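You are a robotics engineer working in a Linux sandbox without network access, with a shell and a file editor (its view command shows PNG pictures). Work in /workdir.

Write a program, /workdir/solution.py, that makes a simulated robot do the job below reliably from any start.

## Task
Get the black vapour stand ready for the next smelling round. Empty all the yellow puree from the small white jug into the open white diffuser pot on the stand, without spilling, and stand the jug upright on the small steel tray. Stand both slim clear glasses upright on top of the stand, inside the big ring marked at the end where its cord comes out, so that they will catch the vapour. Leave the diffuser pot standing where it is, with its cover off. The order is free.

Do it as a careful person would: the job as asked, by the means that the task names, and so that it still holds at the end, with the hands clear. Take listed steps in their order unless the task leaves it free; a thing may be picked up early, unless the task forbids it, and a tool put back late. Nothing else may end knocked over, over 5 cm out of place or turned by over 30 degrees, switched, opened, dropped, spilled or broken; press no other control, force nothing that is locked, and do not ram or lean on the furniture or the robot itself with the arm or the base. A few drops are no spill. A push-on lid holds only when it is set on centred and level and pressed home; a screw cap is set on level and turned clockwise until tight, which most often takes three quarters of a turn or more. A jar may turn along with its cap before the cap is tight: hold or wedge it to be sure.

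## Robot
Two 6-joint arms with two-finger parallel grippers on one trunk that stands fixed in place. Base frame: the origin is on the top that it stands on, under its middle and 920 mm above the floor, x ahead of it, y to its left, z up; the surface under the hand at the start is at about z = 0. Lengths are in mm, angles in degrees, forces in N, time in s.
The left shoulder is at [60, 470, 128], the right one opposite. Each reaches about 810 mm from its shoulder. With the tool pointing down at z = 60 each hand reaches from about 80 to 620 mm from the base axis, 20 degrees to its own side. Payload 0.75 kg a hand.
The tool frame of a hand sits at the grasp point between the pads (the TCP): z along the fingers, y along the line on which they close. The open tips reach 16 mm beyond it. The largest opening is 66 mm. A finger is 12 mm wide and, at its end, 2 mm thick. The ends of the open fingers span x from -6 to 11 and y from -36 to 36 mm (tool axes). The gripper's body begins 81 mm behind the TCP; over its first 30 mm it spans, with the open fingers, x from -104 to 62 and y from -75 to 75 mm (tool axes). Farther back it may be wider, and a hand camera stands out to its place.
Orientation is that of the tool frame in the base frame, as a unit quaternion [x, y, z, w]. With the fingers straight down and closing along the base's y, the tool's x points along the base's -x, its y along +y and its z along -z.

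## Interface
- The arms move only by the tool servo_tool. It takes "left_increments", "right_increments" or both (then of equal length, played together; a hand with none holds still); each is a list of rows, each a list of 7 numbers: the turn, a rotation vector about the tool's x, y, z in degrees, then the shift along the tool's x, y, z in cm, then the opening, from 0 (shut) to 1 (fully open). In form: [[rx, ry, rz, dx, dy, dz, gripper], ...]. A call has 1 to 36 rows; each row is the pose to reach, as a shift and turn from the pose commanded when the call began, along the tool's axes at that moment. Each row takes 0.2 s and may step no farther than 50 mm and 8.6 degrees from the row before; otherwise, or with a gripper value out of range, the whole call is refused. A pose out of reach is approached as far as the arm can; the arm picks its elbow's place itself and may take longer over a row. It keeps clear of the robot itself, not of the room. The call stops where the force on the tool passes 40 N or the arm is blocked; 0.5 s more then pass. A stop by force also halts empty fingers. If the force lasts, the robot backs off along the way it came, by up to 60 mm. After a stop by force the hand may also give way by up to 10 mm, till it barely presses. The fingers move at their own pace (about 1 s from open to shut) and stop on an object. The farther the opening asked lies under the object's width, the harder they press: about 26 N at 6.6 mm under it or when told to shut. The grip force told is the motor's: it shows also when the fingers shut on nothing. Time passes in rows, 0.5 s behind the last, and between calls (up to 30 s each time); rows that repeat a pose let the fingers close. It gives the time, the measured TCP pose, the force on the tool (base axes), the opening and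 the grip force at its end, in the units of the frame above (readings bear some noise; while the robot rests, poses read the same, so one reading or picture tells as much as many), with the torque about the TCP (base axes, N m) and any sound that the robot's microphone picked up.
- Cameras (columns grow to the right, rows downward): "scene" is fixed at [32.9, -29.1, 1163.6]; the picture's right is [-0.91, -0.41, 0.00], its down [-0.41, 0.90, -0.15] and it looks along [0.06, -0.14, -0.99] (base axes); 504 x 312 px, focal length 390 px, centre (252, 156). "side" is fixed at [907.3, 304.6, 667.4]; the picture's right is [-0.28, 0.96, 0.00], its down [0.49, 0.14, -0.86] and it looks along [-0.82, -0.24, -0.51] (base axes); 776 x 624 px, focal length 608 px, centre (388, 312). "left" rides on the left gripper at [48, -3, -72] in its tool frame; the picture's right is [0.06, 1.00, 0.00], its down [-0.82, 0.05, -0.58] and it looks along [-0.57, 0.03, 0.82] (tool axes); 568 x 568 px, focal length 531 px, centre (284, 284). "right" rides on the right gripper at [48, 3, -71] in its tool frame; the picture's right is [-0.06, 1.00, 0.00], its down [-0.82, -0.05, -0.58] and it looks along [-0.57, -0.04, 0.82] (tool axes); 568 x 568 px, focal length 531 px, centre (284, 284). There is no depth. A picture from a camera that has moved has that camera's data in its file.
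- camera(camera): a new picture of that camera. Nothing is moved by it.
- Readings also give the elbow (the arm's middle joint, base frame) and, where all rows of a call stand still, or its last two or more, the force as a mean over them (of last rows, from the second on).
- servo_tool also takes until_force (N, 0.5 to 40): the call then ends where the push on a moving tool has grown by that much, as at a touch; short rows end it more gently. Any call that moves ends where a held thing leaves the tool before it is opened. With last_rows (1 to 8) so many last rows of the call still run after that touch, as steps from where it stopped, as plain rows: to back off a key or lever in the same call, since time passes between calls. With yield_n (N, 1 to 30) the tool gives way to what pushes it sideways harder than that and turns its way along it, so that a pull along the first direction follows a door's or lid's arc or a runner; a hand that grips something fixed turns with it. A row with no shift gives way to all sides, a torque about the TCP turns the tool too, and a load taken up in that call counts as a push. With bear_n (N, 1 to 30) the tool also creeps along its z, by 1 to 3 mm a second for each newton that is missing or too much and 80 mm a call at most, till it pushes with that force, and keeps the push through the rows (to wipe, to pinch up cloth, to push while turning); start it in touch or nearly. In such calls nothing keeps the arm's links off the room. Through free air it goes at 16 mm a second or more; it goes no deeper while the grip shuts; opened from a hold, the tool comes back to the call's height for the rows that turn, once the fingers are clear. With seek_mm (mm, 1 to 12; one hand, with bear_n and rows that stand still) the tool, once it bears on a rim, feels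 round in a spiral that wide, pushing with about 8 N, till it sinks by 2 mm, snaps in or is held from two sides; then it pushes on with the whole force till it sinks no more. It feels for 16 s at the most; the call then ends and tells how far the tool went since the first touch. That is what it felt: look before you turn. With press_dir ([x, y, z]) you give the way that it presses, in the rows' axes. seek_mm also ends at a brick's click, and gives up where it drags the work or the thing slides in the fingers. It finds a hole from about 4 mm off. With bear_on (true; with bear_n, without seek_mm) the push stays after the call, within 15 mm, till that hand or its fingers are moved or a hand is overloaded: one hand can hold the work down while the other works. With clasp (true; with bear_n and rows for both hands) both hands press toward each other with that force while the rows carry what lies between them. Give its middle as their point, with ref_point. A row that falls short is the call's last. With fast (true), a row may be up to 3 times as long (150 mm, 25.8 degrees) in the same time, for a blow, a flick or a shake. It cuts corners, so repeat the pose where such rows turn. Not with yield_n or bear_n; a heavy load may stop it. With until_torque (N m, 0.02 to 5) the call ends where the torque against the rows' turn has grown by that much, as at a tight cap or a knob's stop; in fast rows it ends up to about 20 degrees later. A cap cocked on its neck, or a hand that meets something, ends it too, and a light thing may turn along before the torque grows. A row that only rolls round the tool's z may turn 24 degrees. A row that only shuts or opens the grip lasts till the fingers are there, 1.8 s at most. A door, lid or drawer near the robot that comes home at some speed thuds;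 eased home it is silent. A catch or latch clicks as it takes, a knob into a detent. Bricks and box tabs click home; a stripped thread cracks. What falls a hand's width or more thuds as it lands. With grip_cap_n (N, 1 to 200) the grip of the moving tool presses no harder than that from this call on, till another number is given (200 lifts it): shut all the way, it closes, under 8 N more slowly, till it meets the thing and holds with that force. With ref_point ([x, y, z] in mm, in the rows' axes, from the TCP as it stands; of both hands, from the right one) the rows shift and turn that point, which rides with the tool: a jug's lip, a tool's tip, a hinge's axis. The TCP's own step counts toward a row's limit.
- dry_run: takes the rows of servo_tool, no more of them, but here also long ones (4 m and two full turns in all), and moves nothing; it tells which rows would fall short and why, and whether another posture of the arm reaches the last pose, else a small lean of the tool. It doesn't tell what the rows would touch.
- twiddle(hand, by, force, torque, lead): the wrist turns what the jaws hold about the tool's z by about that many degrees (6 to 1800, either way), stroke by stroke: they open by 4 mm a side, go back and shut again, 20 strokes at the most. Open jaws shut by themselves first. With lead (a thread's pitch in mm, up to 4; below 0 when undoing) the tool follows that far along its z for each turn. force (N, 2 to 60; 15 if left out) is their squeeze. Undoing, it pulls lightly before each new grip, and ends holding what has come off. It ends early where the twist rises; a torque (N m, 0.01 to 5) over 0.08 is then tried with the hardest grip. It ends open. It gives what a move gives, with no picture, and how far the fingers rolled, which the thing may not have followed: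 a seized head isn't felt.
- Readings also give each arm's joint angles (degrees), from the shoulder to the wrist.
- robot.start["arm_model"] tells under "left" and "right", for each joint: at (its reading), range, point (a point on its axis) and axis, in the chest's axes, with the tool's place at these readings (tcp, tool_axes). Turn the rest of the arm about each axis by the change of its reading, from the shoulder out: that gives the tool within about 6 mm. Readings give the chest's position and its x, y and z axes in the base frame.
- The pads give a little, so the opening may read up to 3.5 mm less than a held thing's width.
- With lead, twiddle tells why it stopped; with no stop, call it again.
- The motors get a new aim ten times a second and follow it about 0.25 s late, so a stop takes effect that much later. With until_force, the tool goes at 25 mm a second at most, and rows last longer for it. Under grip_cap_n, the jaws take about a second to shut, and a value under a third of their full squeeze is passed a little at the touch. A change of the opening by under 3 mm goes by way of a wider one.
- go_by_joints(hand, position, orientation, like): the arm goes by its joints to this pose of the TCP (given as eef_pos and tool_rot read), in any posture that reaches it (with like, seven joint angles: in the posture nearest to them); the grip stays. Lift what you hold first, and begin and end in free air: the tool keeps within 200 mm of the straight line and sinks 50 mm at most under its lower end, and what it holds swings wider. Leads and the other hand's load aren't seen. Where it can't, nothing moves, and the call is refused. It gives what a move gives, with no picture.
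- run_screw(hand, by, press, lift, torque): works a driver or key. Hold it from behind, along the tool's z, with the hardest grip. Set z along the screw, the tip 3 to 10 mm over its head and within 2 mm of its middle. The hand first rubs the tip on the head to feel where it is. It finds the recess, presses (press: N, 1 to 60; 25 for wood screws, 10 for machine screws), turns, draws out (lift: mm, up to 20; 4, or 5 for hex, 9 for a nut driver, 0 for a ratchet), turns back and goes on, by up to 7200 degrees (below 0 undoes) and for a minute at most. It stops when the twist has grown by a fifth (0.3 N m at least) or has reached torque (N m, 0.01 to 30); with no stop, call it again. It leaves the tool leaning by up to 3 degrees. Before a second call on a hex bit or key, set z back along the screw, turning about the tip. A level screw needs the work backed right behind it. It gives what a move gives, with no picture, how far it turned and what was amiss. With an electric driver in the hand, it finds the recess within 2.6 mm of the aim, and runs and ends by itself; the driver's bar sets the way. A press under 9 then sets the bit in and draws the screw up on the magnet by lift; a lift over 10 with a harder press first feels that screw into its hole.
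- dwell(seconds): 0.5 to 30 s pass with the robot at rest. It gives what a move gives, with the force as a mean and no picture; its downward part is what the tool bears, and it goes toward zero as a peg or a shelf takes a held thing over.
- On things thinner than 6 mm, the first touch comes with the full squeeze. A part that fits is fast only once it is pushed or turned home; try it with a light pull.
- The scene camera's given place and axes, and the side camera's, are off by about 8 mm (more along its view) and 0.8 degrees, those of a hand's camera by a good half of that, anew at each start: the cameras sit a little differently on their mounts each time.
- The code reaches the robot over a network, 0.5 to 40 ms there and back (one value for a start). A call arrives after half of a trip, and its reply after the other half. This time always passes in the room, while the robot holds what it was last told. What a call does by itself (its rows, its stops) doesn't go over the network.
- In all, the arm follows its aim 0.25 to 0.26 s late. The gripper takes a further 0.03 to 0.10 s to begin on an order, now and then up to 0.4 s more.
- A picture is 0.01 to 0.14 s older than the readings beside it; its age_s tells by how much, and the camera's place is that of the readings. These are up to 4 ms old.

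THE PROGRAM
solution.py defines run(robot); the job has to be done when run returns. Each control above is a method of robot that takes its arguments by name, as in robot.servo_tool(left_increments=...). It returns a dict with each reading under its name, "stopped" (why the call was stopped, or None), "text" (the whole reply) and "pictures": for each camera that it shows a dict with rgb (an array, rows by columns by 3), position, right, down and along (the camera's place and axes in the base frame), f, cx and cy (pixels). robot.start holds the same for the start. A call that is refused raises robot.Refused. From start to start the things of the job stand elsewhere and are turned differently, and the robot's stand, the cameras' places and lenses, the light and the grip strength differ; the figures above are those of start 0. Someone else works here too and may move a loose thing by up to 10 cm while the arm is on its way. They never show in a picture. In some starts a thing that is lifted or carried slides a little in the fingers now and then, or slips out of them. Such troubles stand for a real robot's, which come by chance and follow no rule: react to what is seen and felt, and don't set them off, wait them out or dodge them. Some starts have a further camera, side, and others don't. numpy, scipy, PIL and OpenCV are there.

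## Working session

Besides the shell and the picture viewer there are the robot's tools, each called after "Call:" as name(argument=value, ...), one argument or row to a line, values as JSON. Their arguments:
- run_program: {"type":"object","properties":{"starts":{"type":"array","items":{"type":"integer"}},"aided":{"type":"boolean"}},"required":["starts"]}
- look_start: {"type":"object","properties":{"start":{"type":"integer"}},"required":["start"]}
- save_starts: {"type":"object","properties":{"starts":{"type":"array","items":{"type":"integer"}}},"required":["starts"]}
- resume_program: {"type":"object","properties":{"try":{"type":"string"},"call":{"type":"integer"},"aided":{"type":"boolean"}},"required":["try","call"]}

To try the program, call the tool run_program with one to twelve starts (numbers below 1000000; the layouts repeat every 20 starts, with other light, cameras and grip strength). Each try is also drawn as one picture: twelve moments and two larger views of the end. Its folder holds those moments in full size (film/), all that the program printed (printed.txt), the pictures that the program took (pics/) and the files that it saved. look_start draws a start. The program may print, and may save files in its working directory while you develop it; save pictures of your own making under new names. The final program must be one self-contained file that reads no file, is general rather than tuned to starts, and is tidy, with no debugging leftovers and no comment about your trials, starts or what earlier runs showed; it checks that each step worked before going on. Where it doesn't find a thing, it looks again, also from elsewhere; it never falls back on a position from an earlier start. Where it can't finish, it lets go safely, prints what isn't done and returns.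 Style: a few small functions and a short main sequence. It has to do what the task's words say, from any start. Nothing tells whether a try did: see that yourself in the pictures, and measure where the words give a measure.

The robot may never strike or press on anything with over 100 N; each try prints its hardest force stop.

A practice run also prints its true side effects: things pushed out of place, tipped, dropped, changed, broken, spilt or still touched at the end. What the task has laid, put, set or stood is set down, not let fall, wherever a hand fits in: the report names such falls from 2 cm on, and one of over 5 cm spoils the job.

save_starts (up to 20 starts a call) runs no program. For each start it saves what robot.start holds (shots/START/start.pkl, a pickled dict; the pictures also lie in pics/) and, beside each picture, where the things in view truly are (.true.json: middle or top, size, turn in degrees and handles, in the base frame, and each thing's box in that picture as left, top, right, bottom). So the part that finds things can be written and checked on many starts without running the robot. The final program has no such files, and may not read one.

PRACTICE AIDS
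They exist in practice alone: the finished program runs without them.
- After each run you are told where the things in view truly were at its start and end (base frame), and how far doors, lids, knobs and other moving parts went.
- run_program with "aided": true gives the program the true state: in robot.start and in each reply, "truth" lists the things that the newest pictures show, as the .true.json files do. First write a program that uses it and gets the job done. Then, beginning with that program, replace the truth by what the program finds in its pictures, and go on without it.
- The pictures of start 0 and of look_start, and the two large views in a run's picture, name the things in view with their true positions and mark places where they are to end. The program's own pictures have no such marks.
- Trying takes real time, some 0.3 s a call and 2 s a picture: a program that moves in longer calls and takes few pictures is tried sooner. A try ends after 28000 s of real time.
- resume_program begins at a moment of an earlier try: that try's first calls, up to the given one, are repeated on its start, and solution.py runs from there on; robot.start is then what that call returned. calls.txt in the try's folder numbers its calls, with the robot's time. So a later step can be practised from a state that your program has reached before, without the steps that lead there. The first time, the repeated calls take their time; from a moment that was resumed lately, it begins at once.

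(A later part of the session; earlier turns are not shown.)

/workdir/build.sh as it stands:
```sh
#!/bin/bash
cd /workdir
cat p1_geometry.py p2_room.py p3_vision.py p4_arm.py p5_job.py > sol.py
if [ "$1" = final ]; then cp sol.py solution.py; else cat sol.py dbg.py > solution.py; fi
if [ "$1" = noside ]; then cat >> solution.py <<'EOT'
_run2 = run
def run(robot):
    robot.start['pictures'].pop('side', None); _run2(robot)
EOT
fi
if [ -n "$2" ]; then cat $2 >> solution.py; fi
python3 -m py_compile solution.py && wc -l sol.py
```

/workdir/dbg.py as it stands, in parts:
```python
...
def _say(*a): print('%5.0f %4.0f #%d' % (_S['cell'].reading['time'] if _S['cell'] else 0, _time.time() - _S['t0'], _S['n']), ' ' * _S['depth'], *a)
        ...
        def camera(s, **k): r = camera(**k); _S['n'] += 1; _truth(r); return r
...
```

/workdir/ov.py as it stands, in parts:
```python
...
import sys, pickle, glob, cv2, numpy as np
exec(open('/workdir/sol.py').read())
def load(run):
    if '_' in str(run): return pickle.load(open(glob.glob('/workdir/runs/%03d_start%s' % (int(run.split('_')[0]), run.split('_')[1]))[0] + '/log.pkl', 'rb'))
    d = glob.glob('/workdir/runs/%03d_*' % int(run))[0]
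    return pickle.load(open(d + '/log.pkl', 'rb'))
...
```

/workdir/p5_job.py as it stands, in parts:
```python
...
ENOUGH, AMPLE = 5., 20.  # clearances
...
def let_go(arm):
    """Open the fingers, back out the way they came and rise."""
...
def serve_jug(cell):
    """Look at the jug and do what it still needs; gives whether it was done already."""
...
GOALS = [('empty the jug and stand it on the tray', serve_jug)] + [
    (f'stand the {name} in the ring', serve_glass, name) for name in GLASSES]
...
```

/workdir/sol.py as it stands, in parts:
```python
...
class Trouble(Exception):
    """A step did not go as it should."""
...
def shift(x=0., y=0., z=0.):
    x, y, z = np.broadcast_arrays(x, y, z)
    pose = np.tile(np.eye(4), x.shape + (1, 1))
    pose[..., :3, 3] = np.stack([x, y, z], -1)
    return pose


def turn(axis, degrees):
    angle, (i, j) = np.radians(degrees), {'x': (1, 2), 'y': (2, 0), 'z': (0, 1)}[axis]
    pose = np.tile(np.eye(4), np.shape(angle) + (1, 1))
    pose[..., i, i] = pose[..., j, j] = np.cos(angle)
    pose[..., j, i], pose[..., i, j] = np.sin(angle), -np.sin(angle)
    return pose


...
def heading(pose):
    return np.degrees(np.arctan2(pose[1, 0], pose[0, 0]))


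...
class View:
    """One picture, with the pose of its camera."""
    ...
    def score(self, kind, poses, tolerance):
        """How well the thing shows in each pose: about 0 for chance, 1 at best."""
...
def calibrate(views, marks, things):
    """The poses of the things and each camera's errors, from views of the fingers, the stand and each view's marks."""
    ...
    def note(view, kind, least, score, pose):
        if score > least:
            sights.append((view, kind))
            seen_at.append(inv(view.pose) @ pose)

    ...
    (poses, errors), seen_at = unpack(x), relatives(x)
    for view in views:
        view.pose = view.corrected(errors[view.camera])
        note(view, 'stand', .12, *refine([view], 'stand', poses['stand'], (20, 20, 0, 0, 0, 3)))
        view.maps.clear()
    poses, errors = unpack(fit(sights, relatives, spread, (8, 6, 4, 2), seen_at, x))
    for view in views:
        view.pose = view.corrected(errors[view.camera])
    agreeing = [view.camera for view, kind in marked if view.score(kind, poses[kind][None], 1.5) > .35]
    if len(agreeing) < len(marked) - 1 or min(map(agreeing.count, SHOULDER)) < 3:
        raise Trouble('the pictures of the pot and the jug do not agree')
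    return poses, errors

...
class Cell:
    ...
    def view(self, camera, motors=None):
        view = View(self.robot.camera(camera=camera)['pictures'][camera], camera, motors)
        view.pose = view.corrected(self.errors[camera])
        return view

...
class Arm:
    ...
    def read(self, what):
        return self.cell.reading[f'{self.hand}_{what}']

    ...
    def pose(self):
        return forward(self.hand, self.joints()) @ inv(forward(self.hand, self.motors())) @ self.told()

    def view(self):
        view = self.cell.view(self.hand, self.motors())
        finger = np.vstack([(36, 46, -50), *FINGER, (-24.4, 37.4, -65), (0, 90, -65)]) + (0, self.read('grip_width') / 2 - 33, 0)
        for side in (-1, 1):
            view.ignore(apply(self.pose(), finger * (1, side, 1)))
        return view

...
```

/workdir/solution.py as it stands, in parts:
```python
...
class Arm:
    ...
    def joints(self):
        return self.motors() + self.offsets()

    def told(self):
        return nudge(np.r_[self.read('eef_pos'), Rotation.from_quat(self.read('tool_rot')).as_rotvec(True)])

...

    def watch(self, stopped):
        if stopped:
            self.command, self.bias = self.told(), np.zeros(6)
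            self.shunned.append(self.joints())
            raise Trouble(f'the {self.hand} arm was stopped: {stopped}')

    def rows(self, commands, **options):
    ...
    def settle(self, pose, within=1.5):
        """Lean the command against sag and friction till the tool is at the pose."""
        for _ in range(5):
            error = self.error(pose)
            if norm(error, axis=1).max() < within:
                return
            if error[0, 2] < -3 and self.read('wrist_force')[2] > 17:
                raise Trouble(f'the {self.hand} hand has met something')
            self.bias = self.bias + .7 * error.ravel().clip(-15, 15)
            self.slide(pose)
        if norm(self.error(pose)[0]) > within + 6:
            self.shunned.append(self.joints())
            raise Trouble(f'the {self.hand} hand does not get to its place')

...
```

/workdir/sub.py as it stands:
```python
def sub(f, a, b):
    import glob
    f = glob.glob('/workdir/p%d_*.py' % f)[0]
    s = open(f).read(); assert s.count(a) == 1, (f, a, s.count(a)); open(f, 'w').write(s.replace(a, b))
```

View /workdir/v/ov.png

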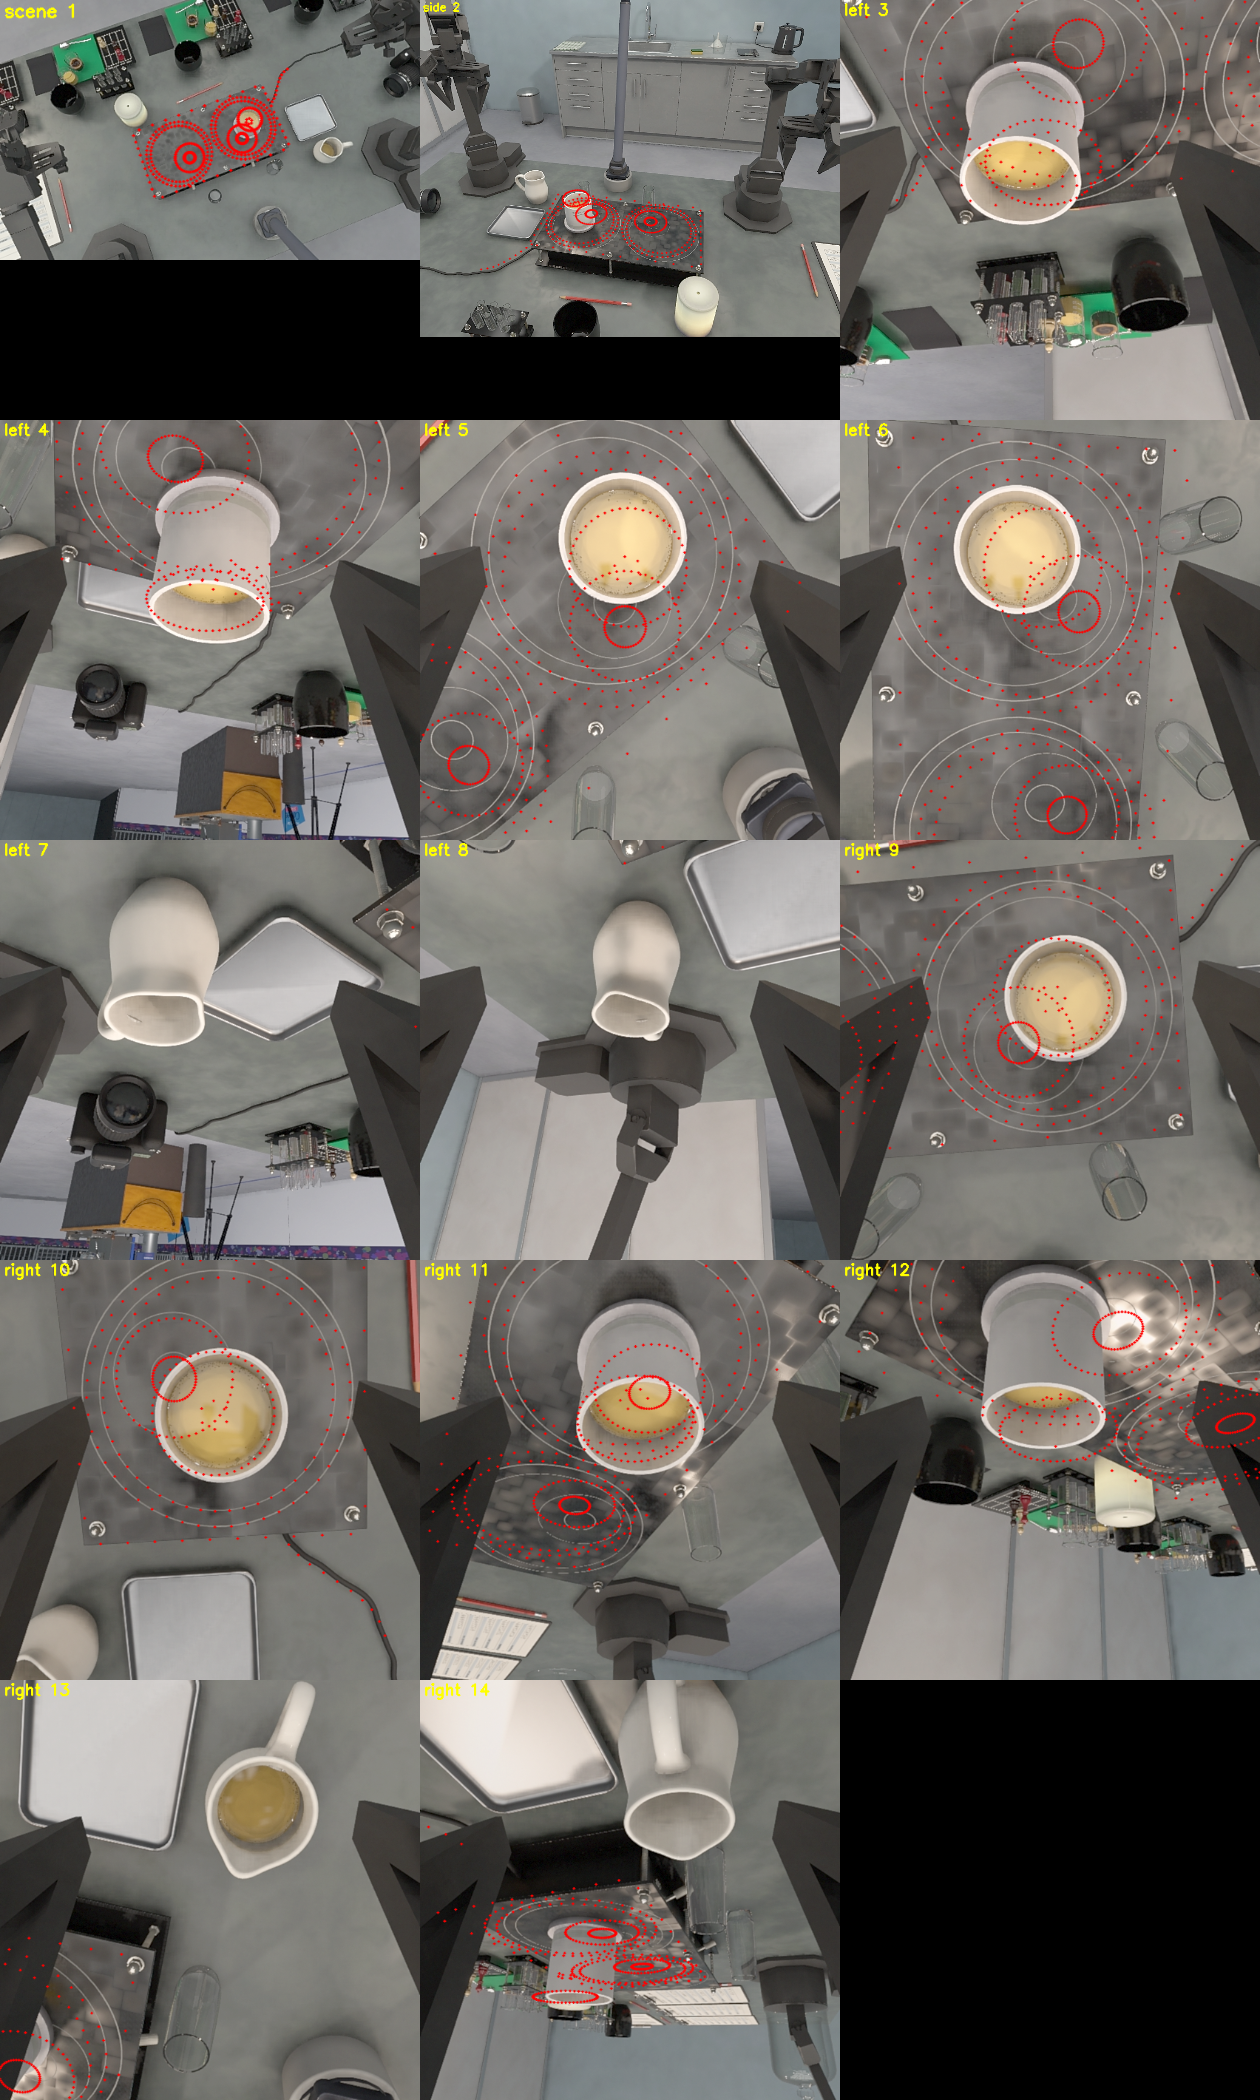

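```bash
cd /workdir && cat > t30.py <<'E'
import sys
src=open('/workdir/sol.py').read()
src=src.replace("    agreeing = [view","    print([(view.camera[:2],kind,round(float(view.score(kind, poses[kind][None], 1.5)[0]),2)) for view,kind in marked]); print({k:p[:2,3] for k,p in poses.items()}); print(errors)\n    agreeing = [view")
src=src.replace("        if score > least:\n","        if kind in ('pot','jug') or score<=least: print(view.camera,kind,round(float(score),2),pose[:3,3],round(heading(pose)))\n        if score > least:\n")
from ov import load,mkview
exec(src)
np.set_printoptions(precision=1,suppress=True,linewidth=200)
L=load(sys.argv[1]); n0=int(sys.argv[2])
def mk(r):
    rgb = cv2.imdecode(r['jpg'], 1)[..., ::-1].copy(); T = r['told']
    return View(dict(rgb=rgb, right=T[:3,0], down=T[:3,1], along=T[:3,2], position=T[:3,3], f=r['f'], cx=r['centre'][0]+.5, cy=r['centre'][1]+.5), r['camera'], r['motors'])
views=[mk(r) for r in L['views'][n0:n0+14]]
th=L['views'][n0]['things']
rough={'pot':th['pot'],'stand':th['stand'],'jug':shift(142.3,-234)@turn('z',81)}
marks=[('pot','jug')]*2+([['pot']]*4+[['jug']]*2)*2
try: calibrate(views,marks,rough)
except Trouble as e: print(e)
E
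OMP_NUM_THREADS=1 python3 t30.py 23_126 1 & OMP_NUM_THREADS=1 python3 t30.py 23_126 16 > /tmp/b.txt; wait; cat /tmp/b.txt
```

```text
scene pot 0.69 [286.4 -39.7  75. ] 0
scene jug 0.6 [ 130.5 -246.4    0. ] 83
side pot 0.63 [297.6 -30.3  75. ] 0
side jug 0.43 [ 142.2 -233.9    0. ] 82
left pot 0.7 [289.2 -53.3  84.7] 0
left pot 0.47 [289.9 -42.5  80.5] 0
left pot 0.78 [300.2 -48.   79.6] 0
left pot 0.78 [301.3 -49.1  75.7] 0
left jug 0.48 [ 123.7 -256.4    6.7] 82
left jug 0.43 [ 124.  -270.9  -20.7] 84
right pot 0.75 [285.9 -48.2  73.7] 0
right pot 0.79 [291.3 -40.9  79.5] 0
right pot 0.71 [287.  -46.2  87.9] 0
right pot 0.51 [302.1 -32.4  54.6] 0
right jug 0.68 [ 120.4 -255.2    4.3] 83
right jug 0.54 [ 117.6 -240.2    1.6] 84
left stand 0.12 [293.  81.   0.] -88
left stand 0.01 [265.9  58.4   0. ] -93
left stand 0.0 [264.6  59.    0. ] -91
right stand 0.11 [297.8  80.7   0. ] -91
right stand 0.09 [297.6  78.2   0. ] -90
[('sc', 'pot', 0.74), ('sc', 'jug', 0.68), ('si', 'pot', 0.66), ('si', 'jug', 0.64), ('le', 'pot', 0.77), ('le', 'pot', 0.03), ('le', 'pot', 0.78), ('le', 'pot', 0.78), ('le', 'jug', 0.57), ('le', 'jug', 0.58), ('ri', 'pot', 0.77), ('ri', 'pot', 0.78), ('ri', 'pot', 0.76), ('ri', 'pot', 0.49), ('ri', 'jug', 0.69), ('ri', 'jug', 0.17)]
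{'pot': array([296.8, -44.3]), 'stand': array([296.1,  76.7]), 'jug': array([ 138.7, -253. ])}
{'left': array([-1.4,  1.5, -3.1,  2.2,  3.1,  0.4,  0.9, -1.7,  4.1, -0.5,  0.4,  0.3]), 'right': array([ 0.7,  0.9, -1. , -2.9,  0.1,  0.8, -0.3, -0.5,  2.1, -0. , -0.6, -0.2]), 'scene': array([ 0. ,  0. ,  0. ,  0. ,  0. ,  0. , -1.1, -3.6, -5. ,  0.4,  0. ,  0.1]), 'side': array([ 0. ,  0. ,  0. ,  0. ,  0. ,  0. , -3.2, -0.5, -0.4,  0.2, -0.6, -0.1])}
the pictures of the pot and the jug do not agree
scene pot 0.7 [286.5 -39.7  75. ] 0
scene jug 0.62 [ 130.6 -246.4    0. ] 83
side pot 0.63 [297.6 -30.3  75. ] 0
side jug 0.42 [ 142.2 -234.     0. ] 82
left pot 0.77 [300.1 -50.5  79.9] 0
left pot 0.78 [301.8 -49.   75.6] 0
left pot 0.7 [289.1 -53.   84.7] 0
left pot 0.53 [295.8 -44.9  67.2] 0
left jug 0.47 [ 126.3 -253.3    6. ] 83
left jug 0.42 [ 131.4 -259.9   -9.8] 86
right pot 0.77 [288.  -49.2  72.7] 0
right pot 0.79 [291.3 -39.6  81.5] 0
right pot 0.48 [310.5 -36.2  50.4] 0
right fingers 0.4 [178.  -97.  233.3] -150
right pot 0.72 [285.2 -43.7  84.6] 0
right jug 0.62 [ 129.  -254.6    2.3] 82
right jug 0.69 [ 128.2 -244.4    3.5] 83
left stand 0.01 [256.4  67.5   0. ] -88
left stand 0.0 [271.9  55.3   0. ] -94
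right stand 0.0 [265.   58.4   0. ] -93
right stand 0.02 [275.9  57.2   0. ] -90
[('sc', 'pot', 0.75), ('sc', 'jug', 0.69), ('si', 'pot', 0.65), ('si', 'jug', 0.6), ('le', 'pot', 0.77), ('le', 'pot', 0.78), ('le', 'pot', 0.77), ('le', 'pot', 0.59), ('le', 'jug', 0.57), ('le', 'jug', 0.55), ('ri', 'pot', 0.78), ('ri', 'pot', 0.8), ('ri', 'pot', 0.65), ('ri', 'pot', 0.77), ('ri', 'jug', 0.7), ('ri', 'jug', 0.7)]
{'pot': array([299. , -39.6]), 'stand': array([297.1,  81.7]), 'jug': array([ 141.9, -246.6])}
{'left': array([-1.5,  0.3, -0.8,  1.7,  2.1,  1.1,  2.5, -0.7,  2.4, -0.2, -0.2,  0.4]), 'right': array([ 1.2,  0.9, -0.8, -3.3, -0.9,  0.9, -3.8,  0.7,  1.8,  0.1,  0.2, -0.2]), 'scene': array([ 0. ,  0. ,  0. ,  0. ,  0. ,  0. ,  0.6, -2.8, -2.7,  0.4, -0.3, -0.2]), 'side': array([ 0. ,  0. ,  0. ,  0. ,  0. ,  0. ,  0.5,  0.5, -1.8,  0.2, -0.7, -0.5])}
```

```bash
cd /workdir && export OMP_NUM_THREADS=1 && python3 - <<'E'
from sub import sub
sub(5, """                    return let_go(arm)
    raise Trouble('no hand can take the jug where it stands')
""", """                    return let_go(arm)
""")
sub(5, '''    """Take the jug by its handle, turning it first where it must be."""
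    for _ in range(3):
''', '''    """Take the jug by its handle, turning it first where no good hold is to be had."""
    for least in (ENOUGH, -50, -50):
''')
sub(5, "max(option[0].max() for option in options) > ENOUGH:", "max(option[0].max() for option in options) > least:")
sub(5, "'the jug could not be turned to a hand'", "'no hand can take the jug'")
E
./build.sh final; python3 fake.py '[27]' 90; cat > /tmp/stop.py <<'E'
class _End(Exception): pass
def _serve(cell):
    try: serve_jug(cell); _say('CHECK', serve_jug(cell))
    except Trouble as e: _say('TROUBLE', e)
    raise _End()
GOALS[0] = (GOALS[0][0], _serve)
E
./build.sh dbg /tmp/stop.py
```

```text
1286 sol.py
27 | r jug p50 c16 | l jug p28 c32 put r299 t9 | l fir p90 c20 put r48 t0 | l sec p90 c24 put r30 t0 calls 107 8s
1286 sol.py
```

Call:
run_program(
  starts=[126,47,12,37],
  aided=true,
)

```text
start 126: the program ran to its end; ended at 340 s after 268 calls; force stops 0; side effects: none; picture: runs/025_start126/film.png
truly, at the start (base frame, mm): milk jug middle [135.0, -265.0, 50.0], turned -97.0 degrees; mist diffuser middle [295.0, -41.0, 114.0], turned 112.0 degrees; catch tray top [260.0, -260.0, 4.0], turned -90.0 degrees; aroma glass middle [149.0, -74.0, 49.0], turned 101.0 degrees; second vapour ring top [296.0, -27.0, 75.0], turned -90.0 degrees; aroma glass middle [133.0, 128.0, 49.0], turned -111.0 degrees; pencil middle [280.0, 575.0, 4.0], turned -2.0 degrees; diffuser cover middle [480.0, 280.0, 52.0], turned -90.0 degrees; grinder catch tray middle [260.0, -260.0, 7.0], turned -90.0 degrees; black tasting cup middle [585.0, 456.0, 50.0], turned -90.0 degrees; judge 3 score sheet middle [321.0, 725.0, 3.0]; judge 3 clipboard middle [330.0, 725.0, 7.0], turned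 -89.0 degrees; pear juice test tube middle [592.0, 337.0, 54.0], turned -92.0 degrees; water test tube middle [591.0, 309.0, 54.0], turned -92.0 degrees; cherry juice test tube middle [615.0, 336.0, 54.0], turned -92.0 degrees; water test tube middle [589.0, 653.0, 54.0], turned -88.0 degrees
truly, at the end (base frame, mm): milk jug middle [255.0, -246.0, 54.0], turned 109.0 degrees; mist diffuser middle [295.0, -41.0, 114.0], turned 112.0 degrees; catch tray top [260.0, -260.0, 4.0], turned -90.0 degrees; aroma glass middle [149.0, -74.0, 49.0], turned 101.0 degrees; second vapour ring top [296.0, -27.0, 75.0], turned -90.0 degrees; aroma glass middle [133.0, 128.0, 49.0], turned -111.0 degrees; grinder catch tray middle [260.0, -260.0, 7.0], turned -90.0 degrees; pencil middle [280.0, 575.0, 4.0], turned -2.0 degrees; second mist switch middle [187.0, -20.0, 30.0], turned to -0.0 degrees (shut 0.0, open 50.0); diffuser cover middle [480.0, 280.0, 52.0], turned -90.0 degrees; cherry juice test tube middle [587.0, -151.0, 54.0], turned 91.0 degrees; lime syrup test tube middle [587.0, -124.0, 54.0], turned 91.0 degrees; black tasting cup middle [585.0, 456.0, 50.0], turned -90.0 degrees; pear juice test tube middle [610.0, -151.0, 54.0], turned 91.0 degrees; lime syrup test tube middle [586.0, -96.0, 54.0], turned 91.0 degrees; black vapour stand middle [296.0, 80.0, 43.0], turned -90.0 degrees
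truly, parts that move: second mist switch turns from 0 (shut) to 50 (open) degrees: -0 at the start, -0 to -0 on the way, -0 at the end; first mist switch turns from 0 (shut) to 50 (open) degrees: -0 at the start, -0 to -0 on the way, -0 at the end
======================================================================================================================================================================================================================================================================================================================================================================================================================================================================================================================================================================================================================================================================================================================================================================================================================================================================================================================================================================================================================================================================================================================================================================================================================================================================================================================================================================================================================================================================================================================================================================================================================================================================================================================================================================================================================================================================================================================================================================================================================================================================================================================================================================================================================================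=============================================================================================================================================================================================================================================================================================================================================================

start 47: the program ran to its end; ended at 267 s after 206 calls; force stops 0; side effects: none; picture: runs/025_start47/film.png
truly, at the start (base frame, mm): milk jug middle [43.0, 239.0, 50.0], turned -99.0 degrees; mist diffuser middle [-150.0, 129.0, 114.0], turned 121.0 degrees; catch tray top [-157.0, 366.0, 4.0], turned 169.0 degrees; aroma glass middle [10.0, 135.0, 49.0], turned 140.0 degrees; second vapour ring top [-196.0, 77.0, 75.0], turned 90.0 degrees; aroma glass middle [98.0, 70.0, 49.0], turned -67.0 degrees
truly, at the end (base frame, mm): milk jug middle [-164.0, 353.0, 54.0], turned -120.0 degrees; mist diffuser middle [-150.0, 129.0, 114.0], turned 121.0 degrees; catch tray top [-157.0, 366.0, 4.0], turned 169.0 degrees; aroma glass middle [10.0, 135.0, 49.0], turned 140.0 degrees; second vapour ring top [-196.0, 77.0, 75.0], turned 90.0 degrees; aroma glass middle [98.0, 70.0, 49.0], turned -67.0 degrees; grinder catch tray middle [-157.0, 366.0, 7.0], turned 169.0 degrees; black photo camera middle [-175.0, 668.0, 56.0], turned 15.0 degrees; black vapour stand cord middle [-356.0, 586.0, -48.0]; lime syrup test tube middle [-486.0, 146.0, 54.0], turned -89.0 degrees; test tube rack middle [-498.0, 172.0, 39.0], turned -89.0 degrees; black vapour stand middle [-196.0, -30.0, 43.0], turned 90.0 degrees
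truly, parts that move: second mist switch turns from 0 (shut) to 50 (open) degrees: -0 at the start, -0 to -0 on the way, -0 at the end; first mist switch turns from 0 (shut) to 50 (open) degrees: -0 at the start, -0 to -0 on the way, -0 at the end
======================================================================================================================================================================================================================================================================================================================================================================================================================================================================================================================================================================================================================================================================================================================================================================================================================================================================================================================================================================================================================================================================================================================================================================================================================================================================================================================================================================================================================================================================================================================================================================================================================================================================================================================================================================================================================================================================================================================================================================================================================================================================================================================================================================================================================================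=============================================================================================================================================================================================================================================================================================================================================================

start 12: the program ran to its end; ended at 201 s after 158 calls; force stops 0; side effects: none; picture: runs/025_start12/film.png
truly, at the start (base frame, mm): milk jug middle [99.0, -167.0, 50.0], turned 73.0 degrees; mist diffuser middle [244.0, 140.0, 114.0], turned -37.0 degrees; catch tray top [253.0, -181.0, 4.0], turned 176.0 degrees; aroma glass middle [67.0, 86.0, 49.0], turned -72.0 degrees; second vapour ring top [296.0, 123.0, 75.0], turned -90.0 degrees; aroma glass middle [137.0, 297.0, 49.0], turned 103.0 degrees; black photo camera middle [275.0, -468.0, 56.0], turned -165.0 degrees; diffuser cover middle [480.0, 430.0, 52.0], turned -90.0 degrees; first mist switch middle [187.0, 330.0, 30.0], turned to -0.0 degrees (shut 0.0, open 50.0); black vapour stand middle [296.0, 230.0, 43.0], turned -90.0 degrees; water test tube middle [591.0, 459.0, 54.0], turned -92.0 degrees; pear juice test tube middle [592.0, 487.0, 54.0], turned -92.0 degrees; water test tube middle [590.0, 432.0, 54.0], turned -92.0 degrees; water test tube middle [606.0, -451.0, 54.0], turned -91.0 degrees; pencil middle [280.0, 725.0, 4.0], turned -2.0 degrees; water test tube middle [607.0, -424.0, 54.0], turned -91.0 degrees
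truly, at the end (base frame, mm): milk jug middle [250.0, -197.0, 54.0], turned -83.0 degrees; mist diffuser middle [244.0, 140.0, 114.0], turned -37.0 degrees; catch tray top [253.0, -181.0, 4.0], turned 176.0 degrees; aroma glass middle [67.0, 86.0, 49.0], turned -72.0 degrees; second vapour ring top [296.0, 123.0, 75.0], turned -90.0 degrees; aroma glass middle [137.0, 297.0, 49.0], turned 103.0 degrees; grinder catch tray middle [253.0, -181.0, 7.0], turned 176.0 degrees; diffuser cover middle [480.0, 430.0, 52.0], turned -90.0 degrees; first mist switch middle [187.0, 330.0, 30.0], turned to -0.0 degrees (shut 0.0, open 50.0); black vapour stand middle [296.0, 230.0, 43.0], turned -90.0 degrees; black photo camera middle [275.0, -468.0, 56.0], turned -165.0 degrees; second mist switch middle [187.0, 130.0, 30.0], turned to -0.0 degrees (shut 0.0, open 50.0); water test tube middle [591.0, 459.0, 54.0], turned -92.0 degrees; water test tube middle [590.0, 432.0, 54.0], turned -92.0 degrees; pear juice test tube middle [592.0, 487.0, 54.0], turned -92.0 degrees; black tasting cup middle [610.0, -250.0, 50.0], turned -90.0 degrees
truly, parts that move: first mist switch turns from 0 (shut) to 50 (open) degrees: -0 at the start, -0 to -0 on the way, -0 at the end; second mist switch turns from 0 (shut) to 50 (open) degrees: -0 at the start, -0 to -0 on the way, -0 at the end
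================================================================================================================================================================================================================================================================================================================================================================================================================================================================================================================================================================================================================================================================================================================================================================================================================================================================================================================================================================================================================================================================================================================================================================================================================================================================================================================================================================================================================================================================================================================================================================================================================================================================================================================================================================================================================================================================================================================================================================================================================================================================================================================================================================================================================================================================================================================================================================================================================================================================================================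===================================================================================================

start 37: the program ran to its end; ended at 212 s after 161 calls; force stops 0; side effects: none; picture: runs/025_start37/film.png
truly, at the start (base frame, mm): milk jug middle [111.0, -137.0, 50.0], turned -159.0 degrees; mist diffuser middle [328.0, 116.0, 114.0], turned -159.0 degrees; catch tray top [268.0, -73.0, 4.0], turned 1.0 degrees; aroma glass middle [80.0, 62.0, 49.0], turned 130.0 degrees; second vapour ring top [296.0, 123.0, 75.0], turned -90.0 degrees; aroma glass middle [118.0, 255.0, 49.0], turned 80.0 degrees; black photo camera middle [275.0, -468.0, 56.0], turned -165.0 degrees; diffuser cover middle [480.0, 430.0, 52.0], turned -90.0 degrees; first mist switch middle [187.0, 330.0, 30.0], turned to -0.0 degrees (shut 0.0, open 50.0); black vapour stand middle [296.0, 230.0, 43.0], turned -90.0 degrees; water test tube middle [591.0, 459.0, 54.0], turned -92.0 degrees; pear juice test tube middle [592.0, 487.0, 54.0], turned -92.0 degrees; water test tube middle [590.0, 432.0, 54.0], turned -92.0 degrees; water test tube middle [606.0, -451.0, 54.0], turned -91.0 degrees; pencil middle [280.0, 725.0, 4.0], turned -2.0 degrees; water test tube middle [607.0, -424.0, 54.0], turned -91.0 degrees
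truly, at the end (base frame, mm): milk jug middle [248.0, -73.0, 54.0], turned -165.0 degrees; mist diffuser middle [328.0, 116.0, 114.0], turned -159.0 degrees; catch tray top [268.0, -73.0, 4.0], turned 1.0 degrees; aroma glass middle [80.0, 62.0, 49.0], turned 130.0 degrees; second vapour ring top [296.0, 123.0, 75.0], turned -90.0 degrees; aroma glass middle [118.0, 255.0, 49.0], turned 80.0 degrees; grinder catch tray middle [268.0, -73.0, 7.0], turned 1.0 degrees; diffuser cover middle [480.0, 430.0, 52.0], turned -90.0 degrees; first mist switch middle [187.0, 330.0, 30.0], turned to -0.0 degrees (shut 0.0, open 50.0); black vapour stand middle [296.0, 230.0, 43.0], turned -90.0 degrees; cherry juice test tube middle [587.0, -1.0, 54.0], turned 91.0 degrees; lime syrup test tube middle [587.0, 26.0, 54.0], turned 91.0 degrees; lime syrup test tube middle [586.0, 54.0, 54.0], turned 91.0 degrees; water test tube middle [591.0, 459.0, 54.0], turned -92.0 degrees; pear juice test tube middle [610.0, -1.0, 54.0], turned 91.0 degrees; water test tube middle [590.0, 432.0, 54.0], turned -92.0 degrees
truly, parts that move: first mist switch turns from 0 (shut) to 50 (open) degrees: -0 at the start, -0 to -0 on the way, -0 at the end; second mist switch turns from 0 (shut) to 50 (open) degrees: -0 at the start, -0 to -0 on the way, -0 at the end
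================================================================================================================================================================================================================================================================================================================================================================================================================================================================================================================================================================================================================================================================================================================================================================================================================================================================================================================================================================================================================================================================================================================================================================================================================================================================================================================================================================================================================================================================================================================================================================================================================================================================================================================================================================================================================================================================================================================================================================================================================================================================================================================================================================================================================================================================================================================================================================================================================================================================================================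===================================================================================================
```

```bash
cd /workdir; for s in 126 47 12 37; do echo "== $s"; sed -E 's/ +/ /g' runs/025_start$s/printed.txt | awk '/> grasp/{p=1} p' | grep -E "> grasp|jaws w .* f [1-9][0-9]|INHAND|TRUTH milk|CHECK|TROUBLE|feel" | awk '!(/TRUTH/ && n++>99)' | cut -c1-140 | awk '/TRUTH/{t=$NF; y=$(NF-1); next} /INHAND/{print $0, "yaw", y, "tilt", t; next} !/feel/{print}' | awk '!/INHAND/ || $1!=l {print} {l=$1}'; done
```

```text
== 126
 219 262 #164 > grasp right jug (140.6 -247.8 0.0 y83 t0.0) (-55.0 0.0 88.0 y180 t180.0) [ 66.2 -33.7 125.8 0. 87.9 -17. ]
 231 274 #175 jaws w 10.5 f 33.0
 247 292 #183 > grasp right jug (140.7 -250.8 0.0 y-67 t0.0) (-71.0 3.4 66.1 y-90 t106.0) [136.8 -7.4 133.9 -63. 98.3 131.8]
 261 306 #194 jaws w 8.7 f 32.8
 264 310 #197 INHAND [ 3.5 3.8 -4.2 18.5 -49.7 -1. ] told [-2.1 18.9 -9.6] w 8.2 yaw 112.0 tilt 2
 276 326 #208 INHAND [ 3.7 3.4 -4.8 17.9 -49.8 -4. ] told [ 1.2 13.2 -3.9] w 7.9 yaw 148.0 tilt 4
 285 341 #222 INHAND [ 4.1 3.3 -5.6 19.3 -49.6 -4. ] told [12.3 13.2 -2.8] w 7.8 yaw 149.0 tilt 46
 287 347 #226 INHAND [ 5.4 3.2 -5.4 20.1 -49.8 -4.1] told [17.7 11. -2.3] w 7.8 yaw 152.0 tilt 60
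 310 386 #241 INHAND [ 3.1 3.3 -4.2 18.5 -49.7 -3.7] told [ 0.3 14.4 -3.1] w 7.8 yaw 150.0 tilt 3
 313 390 #244 INHAND [ 3.1 1.2 -5.4 18.1 -50.8 -5.9] told [-5.9 12.5 -7.7] w 7.8 yaw 111.0 tilt 5
 340 423 #268 CHECK True
== 47
 141 176 #104 > grasp left jug (42.8 258.3 0.0 y81 t0.0) (-55.0 0.0 88.0 y0 t180.0) [ 95.6 -17.1 113.3 -0. 83.8 -3.6]
 154 189 #115 jaws w 10.3 f 29.0
 170 205 #123 > grasp left jug (41.6 258.4 0.0 y95 t0.0) (-71.0 3.5 64.2 y-90 t112.0) [ 47.2 6.5 112.3 50.4 108.8 -133.3]
 186 222 #137 jaws w 9.8 f 29.2
 189 227 #140 INHAND [ 1.4 0.9 -5.7 18.8 -50.5 -1.3] told [-1.8 -0.3 -8. ] w 8.2 yaw -85.0 tilt 9
 202 245 #152 INHAND [ 0.8 3.2 -5.7 17.3 -49.2 -0.7] told [ 2.4 10.1 -5.9] w 8.3 yaw 10.0 tilt 4
 208 257 #161 INHAND [ 1.2 2.5 -4.9 18.2 -49.5 -1.1] told [ 7.5 7.2 -3.7] w 8.3 yaw 11.0 tilt 45
 211 262 #165 INHAND [ 0.7 3. -5.6 18.2 -49.1 -0.8] told [ 8. 6.2 -3.9] w 8.3 yaw 9.0 tilt 59
 232 298 #178 INHAND [ 0.6 3.5 -5.4 17.7 -48.7 -0.6] told [ 2.5 10.6 -5.5] w 8.2 yaw 9.0 tilt 2
 239 308 #184 INHAND [ 1.7 -1.9 -5.7 18.4 -54.1 -2.1] told [ 0.5 1.7 -7.9] w 8.2 yaw -100.0 tilt 10
 267 339 #206 CHECK True
== 12
 103 145 #71 > grasp right jug (95.1 -186.1 0.0 y-106 t0.0) (-71.0 -3.6 62.4 y90 t118.0) [ 44.4 13.1 99. 52.3 102.8 -123.9]
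 118 160 #84 jaws w 12.4 f 33.2
 123 164 #87 INHAND [-1.5 -4.1 -3.1 17.1 47. 6.3] told [ 4.6 -0.6 0.3] w 9.5 yaw 72.0 tilt 7
 130 174 #95 INHAND [-2.2 0.2 -3.4 16.5 50.9 6.4] told [ 0.4 1.9 -1.7] w 9.4 yaw -30.0 tilt 11
 137 187 #106 INHAND [-3.6 0.4 -4.5 15.2 51.1 4.9] told [-6.5 2.7 -5.5] w 9.2 yaw -34.0 tilt 43
 144 197 #115 INHAND [-4. 0.2 -4.7 14. 50.9 4.9] told [-9.2 1.8 -6.7] w 9.2 yaw -43.0 tilt 58
 168 236 #130 INHAND [-2.1 0.1 -3.7 16.6 51.6 5.9] told [ 0.1 2. -2.4] w 9.1 yaw -35.0 tilt 12
 173 245 #135 INHAND [-0.9 -2.4 -5.9 17.4 49.6 3.5] told [-5.1 2.5 -7.4] w 9.2 yaw -95.0 tilt 1
 201 277 #158 CHECK True
== 37
 112 152 #79 > grasp right jug (126.5 -128.8 0.0 y20 t0.0) (-71.0 3.6 62.4 y-90 t118.0) [ 47.3 -44.2 151.9 67.6 57.7 -94. ]
 129 168 #94 jaws w 11.4 f 30.0
 133 173 #97 INHAND [ -0.3 2.8 -8. 15.3 -49.1 3.3] told [-3.8 0.9 -9.9] w 9.1 yaw -156.0 tilt 11
 140 183 #104 INHAND [ -1.3 2.9 -7. 15.6 -48.1 3.7] told [ 2.2 -6.5 -6.5] w 9.0 yaw 172.0 tilt 10
 149 198 #117 INHAND [ -0.6 3.2 -7.2 15.8 -48. 3.3] told [ -5.5 -0.2 -11.1] w 9.1 yaw 175.0 tilt 45
 154 206 #123 INHAND [ -1. 3.6 -7.7 15.3 -48. 4.1] told [ -7.8 2.6 -12.8] w 9.1 yaw 177.0 tilt 59
 177 247 #136 INHAND [ -1.3 2.7 -8.2 14.9 -48.2 2.9] told [ 2.2 -6.3 -7.9] w 9.0 yaw 173.0 tilt 11
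 186 259 #139 INHAND [ -0.7 2.4 -7.2 15.5 -49.9 3.7] told [-0.9 -9.2 -9.1] w 9.0 yaw -177.0 tilt 2
 212 288 #160 CHECK True
```

```bash
cd /workdir && export OMP_NUM_THREADS=1 && python3 - <<'E'
from sub import sub
sub(4, """    def watch(self, stopped):
        if stopped:
            self.command, self.bias = self.told(), np.zeros(6)
            self.shunned.append(self.joints())
            raise Trouble(f'the {self.hand} arm was stopped: {stopped}')
""", '''    def balk(self, reason):
        """Give up the move, and keep later ones away from this posture."""
        self.shunned.append(self.joints())
        raise Trouble(f'the {self.hand} hand {reason}')

    def watch(self, stopped):
        if stopped:
            self.command, self.bias = self.told(), np.zeros(6)
            self.balk(f'was stopped: {stopped}')
''')
sub(4, "raise Trouble(f'the {self.hand} hand has met something')", "self.balk('has met something')")
sub(4, """            self.shunned.append(self.joints())
            raise Trouble(f'the {self.hand} hand does not get to its place')
""", """            self.balk('does not get to its place')
""")
E
./build.sh final; python3 fake.py '[3,7]'; for f in p1_geometry p2_room p3_vision p4_arm p5_job; do cp $f.py old/${f}_v13.py; done; md5sum solution.py
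```

```text
1289 sol.py
3 | r jug p90 c71 | r jug p16 c25 put r281 t0 | l fir p90 c23 put r48 t0 | l sec p90 c55 put r48 t0 calls 90 7s
7 | l jug p90 c35 | l jug p16 c20 put r299 t9 | l fir p90 c44 put r48 t0 | l sec p90 c24 put r30 t0 calls 109 8s
cfa3e24b9105a3891da410ac72db7d99  solution.py
```

Call:
run_program(
  starts=[200,201,202,203],
)

```text
start 200: the program ran to its end; ended at 347 s after 281 calls; force stops 0; side effects: none; picture: runs/026_start200/film.png
truly, at the start (base frame, mm): milk jug middle [18.0, -255.0, 50.0], turned 13.0 degrees; mist diffuser middle [252.0, -87.0, 114.0], turned -13.0 degrees; catch tray top [252.0, -296.0, 4.0], turned 154.0 degrees; aroma glass middle [76.0, -63.0, 49.0], turned -143.0 degrees; aroma glass middle [66.0, 105.0, 49.0], turned -176.0 degrees; pencil middle [280.0, 525.0, 4.0], turned -2.0 degrees; judge 3 score sheet middle [321.0, 675.0, 3.0]; judge 3 clipboard middle [330.0, 675.0, 7.0], turned -89.0 degrees; diffuser cover middle [480.0, 230.0, 52.0], turned -90.0 degrees; grinder catch tray middle [252.0, -296.0, 7.0], turned 154.0 degrees; black tasting cup middle [585.0, 406.0, 50.0], turned -90.0 degrees; judge 3 clipboard clip middle [450.0, 677.0, 8.0], turned to 1.2 degrees (shut 0.0, open 34.0); water test tube middle [590.0, 603.0, 54.0], turned -88.0 degrees; water test tube middle [589.0, 631.0, 54.0], turned -88.0 degrees; lime syrup test tube middle [613.0, 604.0, 54.0], turned -88.0 degrees; pear juice test tube middle [592.0, 287.0, 54.0], turned -92.0 degrees
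truly, at the end (base frame, mm): milk jug middle [270.0, -294.0, 54.0], turned 13.0 degrees; mist diffuser middle [252.0, -87.0, 114.0], turned -13.0 degrees; catch tray top [252.0, -296.0, 4.0], turned 154.0 degrees; aroma glass middle [341.0, -85.0, 124.0], turned -153.0 degrees; aroma glass middle [316.0, -24.0, 124.0], turned 173.0 degrees; pencil middle [280.0, 525.0, 4.0], turned -2.0 degrees; black photo camera middle [275.0, -668.0, 56.0], turned -165.0 degrees; grinder catch tray middle [252.0, -296.0, 7.0], turned 154.0 degrees; judge 3 score sheet middle [321.0, 675.0, 3.0]; judge 3 clipboard middle [330.0, 675.0, 7.0], turned -89.0 degrees; diffuser cover middle [480.0, 230.0, 52.0], turned -90.0 degrees; black tasting cup middle [585.0, 406.0, 50.0], turned -90.0 degrees; judge 3 clipboard clip middle [450.0, 677.0, 8.0], turned to 1.2 degrees (shut 0.0, open 34.0); black tasting cup middle [610.0, -450.0, 50.0], turned -90.0 degrees; water test tube middle [590.0, 603.0, 54.0], turned -88.0 degrees; black vapour stand cord middle [456.0, -586.0, -48.0]
truly, parts that move: judge 3 clipboard clip turns from 0 (shut) to 34 (open) degrees: 1.2 at the start, 1.2 to 1.2 on the way, 1.2 at the end; first mist switch turns from 0 (shut) to 50 (open) degrees: -0 at the start, -0 to -0 on the way, -0 at the end; second mist switch turns from 0 (shut) to 50 (open) degrees: -0 at the start, -0 to -0 on the way, -0 at the end
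All done.

start 201: the program ran to its end; ended at 321 s after 265 calls; force stops 0; side effects: none; picture: runs/026_start201/film.png
truly, at the start (base frame, mm): milk jug middle [-6.0, -165.0, 50.0], turned -90.0 degrees; mist diffuser middle [259.0, -14.0, 114.0], turned -148.0 degrees; catch tray top [209.0, -333.0, 4.0], turned 2.0 degrees; aroma glass middle [73.0, 90.0, 49.0], turned -7.0 degrees; second vapour ring top [296.0, 23.0, 75.0], turned -90.0 degrees; aroma glass middle [59.0, 186.0, 49.0], turned -73.0 degrees; black photo camera middle [275.0, -568.0, 56.0], turned -165.0 degrees; diffuser cover middle [480.0, 330.0, 52.0], turned -90.0 degrees; pencil middle [280.0, 625.0, 4.0], turned -2.0 degrees; grinder catch tray middle [209.0, -333.0, 7.0], turned 2.0 degrees; first mist switch middle [187.0, 230.0, 30.0], turned to -0.0 degrees (shut 0.0, open 50.0); black tasting cup middle [585.0, 506.0, 50.0], turned -90.0 degrees; black vapour stand cord middle [456.0, -486.0, -48.0]; pear juice test tube middle [592.0, 387.0, 54.0], turned -92.0 degrees; pear juice test tube middle [607.0, -496.0, 54.0], turned -91.0 degrees; water test tube middle [607.0, -524.0, 54.0], turned -91.0 degrees
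truly, at the end (base frame, mm): milk jug middle [214.0, -316.0, 54.0], turned 70.0 degrees; mist diffuser middle [259.0, -14.0, 114.0], turned -148.0 degrees; catch tray top [209.0, -333.0, 4.0], turned 2.0 degrees; aroma glass middle [334.0, 72.0, 124.0], turned 63.0 degrees; second vapour ring top [296.0, 23.0, 75.0], turned -90.0 degrees; aroma glass middle [277.0, 71.0, 124.0], turned -82.0 degrees; black photo camera middle [275.0, -568.0, 56.0], turned -165.0 degrees; diffuser cover middle [480.0, 330.0, 52.0], turned -90.0 degrees; grinder catch tray middle [209.0, -333.0, 7.0], turned 2.0 degrees; pear juice test tube middle [592.0, 387.0, 54.0], turned -92.0 degrees; black vapour stand cord middle [456.0, -486.0, -48.0]; water test tube middle [591.0, 359.0, 54.0], turned -92.0 degrees; pear juice test tube middle [607.0, -496.0, 54.0], turned -91.0 degrees; water test tube middle [607.0, -524.0, 54.0], turned -91.0 degrees; water test tube middle [590.0, 332.0, 54.0], turned -92.0 degrees; water test tube middle [606.0, -551.0, 54.0], turned -91.0 degrees
truly, parts that move: first mist switch turns from 0 (shut) to 50 (open) degrees: -0 at the start, -0 to -0 on the way, -0 at the end; second mist switch turns from 0 (shut) to 50 (open) degrees: -0 at the start, -0 to -0 on the way, -0 at the end
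All done.

start 202: the program ran to its end; ended at 323 s after 262 calls; force stops 0; side effects: none; picture: runs/026_start202/film.png
truly, at the start (base frame, mm): milk jug middle [49.0, -176.0, 50.0], turned -89.0 degrees; mist diffuser middle [305.0, 78.0, 114.0], turned 165.0 degrees; catch tray top [253.0, -124.0, 4.0], turned -170.0 degrees; aroma glass middle [73.0, 82.0, 49.0], turned 17.0 degrees; second vapour ring top [296.0, 123.0, 75.0], turned -90.0 degrees; aroma glass middle [8.0, 261.0, 49.0], turned -163.0 degrees; black photo camera middle [275.0, -468.0, 56.0], turned -165.0 degrees; diffuser cover middle [480.0, 430.0, 52.0], turned -90.0 degrees; first mist switch middle [187.0, 330.0, 30.0], turned to -0.0 degrees (shut 0.0, open 50.0); black vapour stand middle [296.0, 230.0, 43.0], turned -90.0 degrees; water test tube middle [591.0, 459.0, 54.0], turned -92.0 degrees; water test tube middle [590.0, 432.0, 54.0], turned -92.0 degrees; pear juice test tube middle [592.0, 487.0, 54.0], turned -92.0 degrees; water test tube middle [606.0, -451.0, 54.0], turned -91.0 degrees; water test tube middle [607.0, -424.0, 54.0], turned -91.0 degrees; pencil middle [280.0, 725.0, 4.0], turned -2.0 degrees
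truly, at the end (base frame, mm): milk jug middle [239.0, -119.0, 54.0], turned 153.0 degrees; mist diffuser middle [305.0, 78.0, 114.0], turned 165.0 degrees; aroma glass middle [255.0, 146.0, 124.0], turned 47.0 degrees; second vapour ring top [296.0, 123.0, 75.0], turned -90.0 degrees; aroma glass middle [334.0, 165.0, 124.0], turned -33.0 degrees; black photo camera middle [275.0, -468.0, 56.0], turned -165.0 degrees; diffuser cover middle [480.0, 430.0, 52.0], turned -90.0 degrees; first mist switch middle [187.0, 330.0, 30.0], turned to -0.0 degrees (shut 0.0, open 50.0); black vapour stand middle [296.0, 230.0, 43.0], turned -90.0 degrees; water test tube middle [591.0, 459.0, 54.0], turned -92.0 degrees; water test tube middle [590.0, 432.0, 54.0], turned -92.0 degrees; pear juice test tube middle [592.0, 487.0, 54.0], turned -92.0 degrees; water test tube middle [606.0, -451.0, 54.0], turned -91.0 degrees; lime syrup test tube middle [614.0, 458.0, 54.0], turned -92.0 degrees; water test tube middle [607.0, -424.0, 54.0], turned -91.0 degrees; lime syrup test tube middle [613.0, 431.0, 54.0], turned -92.0 degrees
truly, parts that move: first mist switch turns from 0 (shut) to 50 (open) degrees: -0 at the start, -0 to -0 on the way, -0 at the end; second mist switch turns from 0 (shut) to 50 (open) degrees: -0 at the start, -0 to -0 on the way, -0 at the end
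All done.

start 203: the program ran to its end; ended at 382 s after 308 calls; force stops 0; side effects: none; picture: runs/026_start203/film.png
truly, at the start (base frame, mm): milk jug middle [-5.0, -188.0, 50.0], turned -160.0 degrees; mist diffuser middle [249.0, 18.0, 114.0], turned 26.0 degrees; catch tray top [254.0, -196.0, 4.0], turned 68.0 degrees; aroma glass middle [94.0, 73.0, 49.0], turned 34.0 degrees; second vapour ring top [296.0, 73.0, 75.0], turned -90.0 degrees; aroma glass middle [75.0, 257.0, 49.0], turned 137.0 degrees; black photo camera middle [275.0, -518.0, 56.0], turned -165.0 degrees; diffuser cover middle [480.0, 380.0, 52.0], turned -90.0 degrees; pencil middle [280.0, 675.0, 4.0], turned -2.0 degrees; pear juice test tube middle [592.0, 437.0, 54.0], turned -92.0 degrees; water test tube middle [591.0, 409.0, 54.0], turned -92.0 degrees; water test tube middle [590.0, 382.0, 54.0], turned -92.0 degrees; black vapour stand cord middle [456.0, -436.0, -48.0]; black vapour stand middle [296.0, 180.0, 43.0], turned -90.0 degrees; water test tube middle [607.0, -474.0, 54.0], turned -91.0 degrees; water test tube middle [606.0, -501.0, 54.0], turned -91.0 degrees
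truly, at the end (base frame, mm): milk jug middle [246.0, -178.0, 54.0], turned 110.0 degrees; mist diffuser middle [249.0, 18.0, 114.0], turned 26.0 degrees; catch tray top [254.0, -196.0, 4.0], turned 68.0 degrees; aroma glass middle [341.0, 83.0, 124.0], turned 42.0 degrees; second vapour ring top [296.0, 73.0, 75.0], turned -90.0 degrees; aroma glass middle [263.0, 110.0, 124.0], turned 128.0 degrees; black photo camera middle [275.0, -518.0, 56.0], turned -165.0 degrees; diffuser cover middle [480.0, 380.0, 52.0], turned -90.0 degrees; pencil middle [280.0, 675.0, 4.0], turned -2.0 degrees; black vapour stand middle [296.0, 180.0, 43.0], turned -90.0 degrees; black vapour stand cord middle [456.0, -436.0, -48.0]; black tasting cup middle [585.0, 556.0, 50.0], turned -90.0 degrees; water test tube middle [606.0, -501.0, 54.0], turned -91.0 degrees; water test tube middle [607.0, -474.0, 54.0], turned -91.0 degrees; pear juice test tube middle [607.0, -446.0, 54.0], turned -91.0 degrees; test tube rack middle [602.0, 408.0, 39.0], turned -92.0 degrees
truly, parts that move: second mist switch turns from 0 (shut) to 50 (open) degrees: -0 at the start, -0 to -0 on the way, -0 at the end; first mist switch turns from 0 (shut) to 50 (open) degrees: -0 at the start, -0 to -0 on the way, -0 at the end
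All done.
```

```bash
cd /workdir && cat > endv.py <<'E'
import sys,glob,cv2,numpy as np,os
rows=[]
for d in sorted(glob.glob('/workdir/runs/%03d_*'%int(sys.argv[1]))):
    fs=sorted([f for f in glob.glob(d+'/pics/*.png') if 'left' in f or 'right' in f],key=lambda f:int(os.path.basename(f).split('_')[0]))[-3:]
    ims=[cv2.resize((255*(cv2.imread(f)/255.)**.7).astype(np.uint8),(330,330),interpolation=cv2.INTER_AREA) for f in fs]
    cv2.putText(ims[0],d.split('_')[-1],(4,18),0,.6,(0,255,255),2); rows.append(np.vstack(ims))
cv2.imwrite('/workdir/v/end.png',np.hstack(rows))
E
python3 endv.py 26
```

```text
(no output)
```

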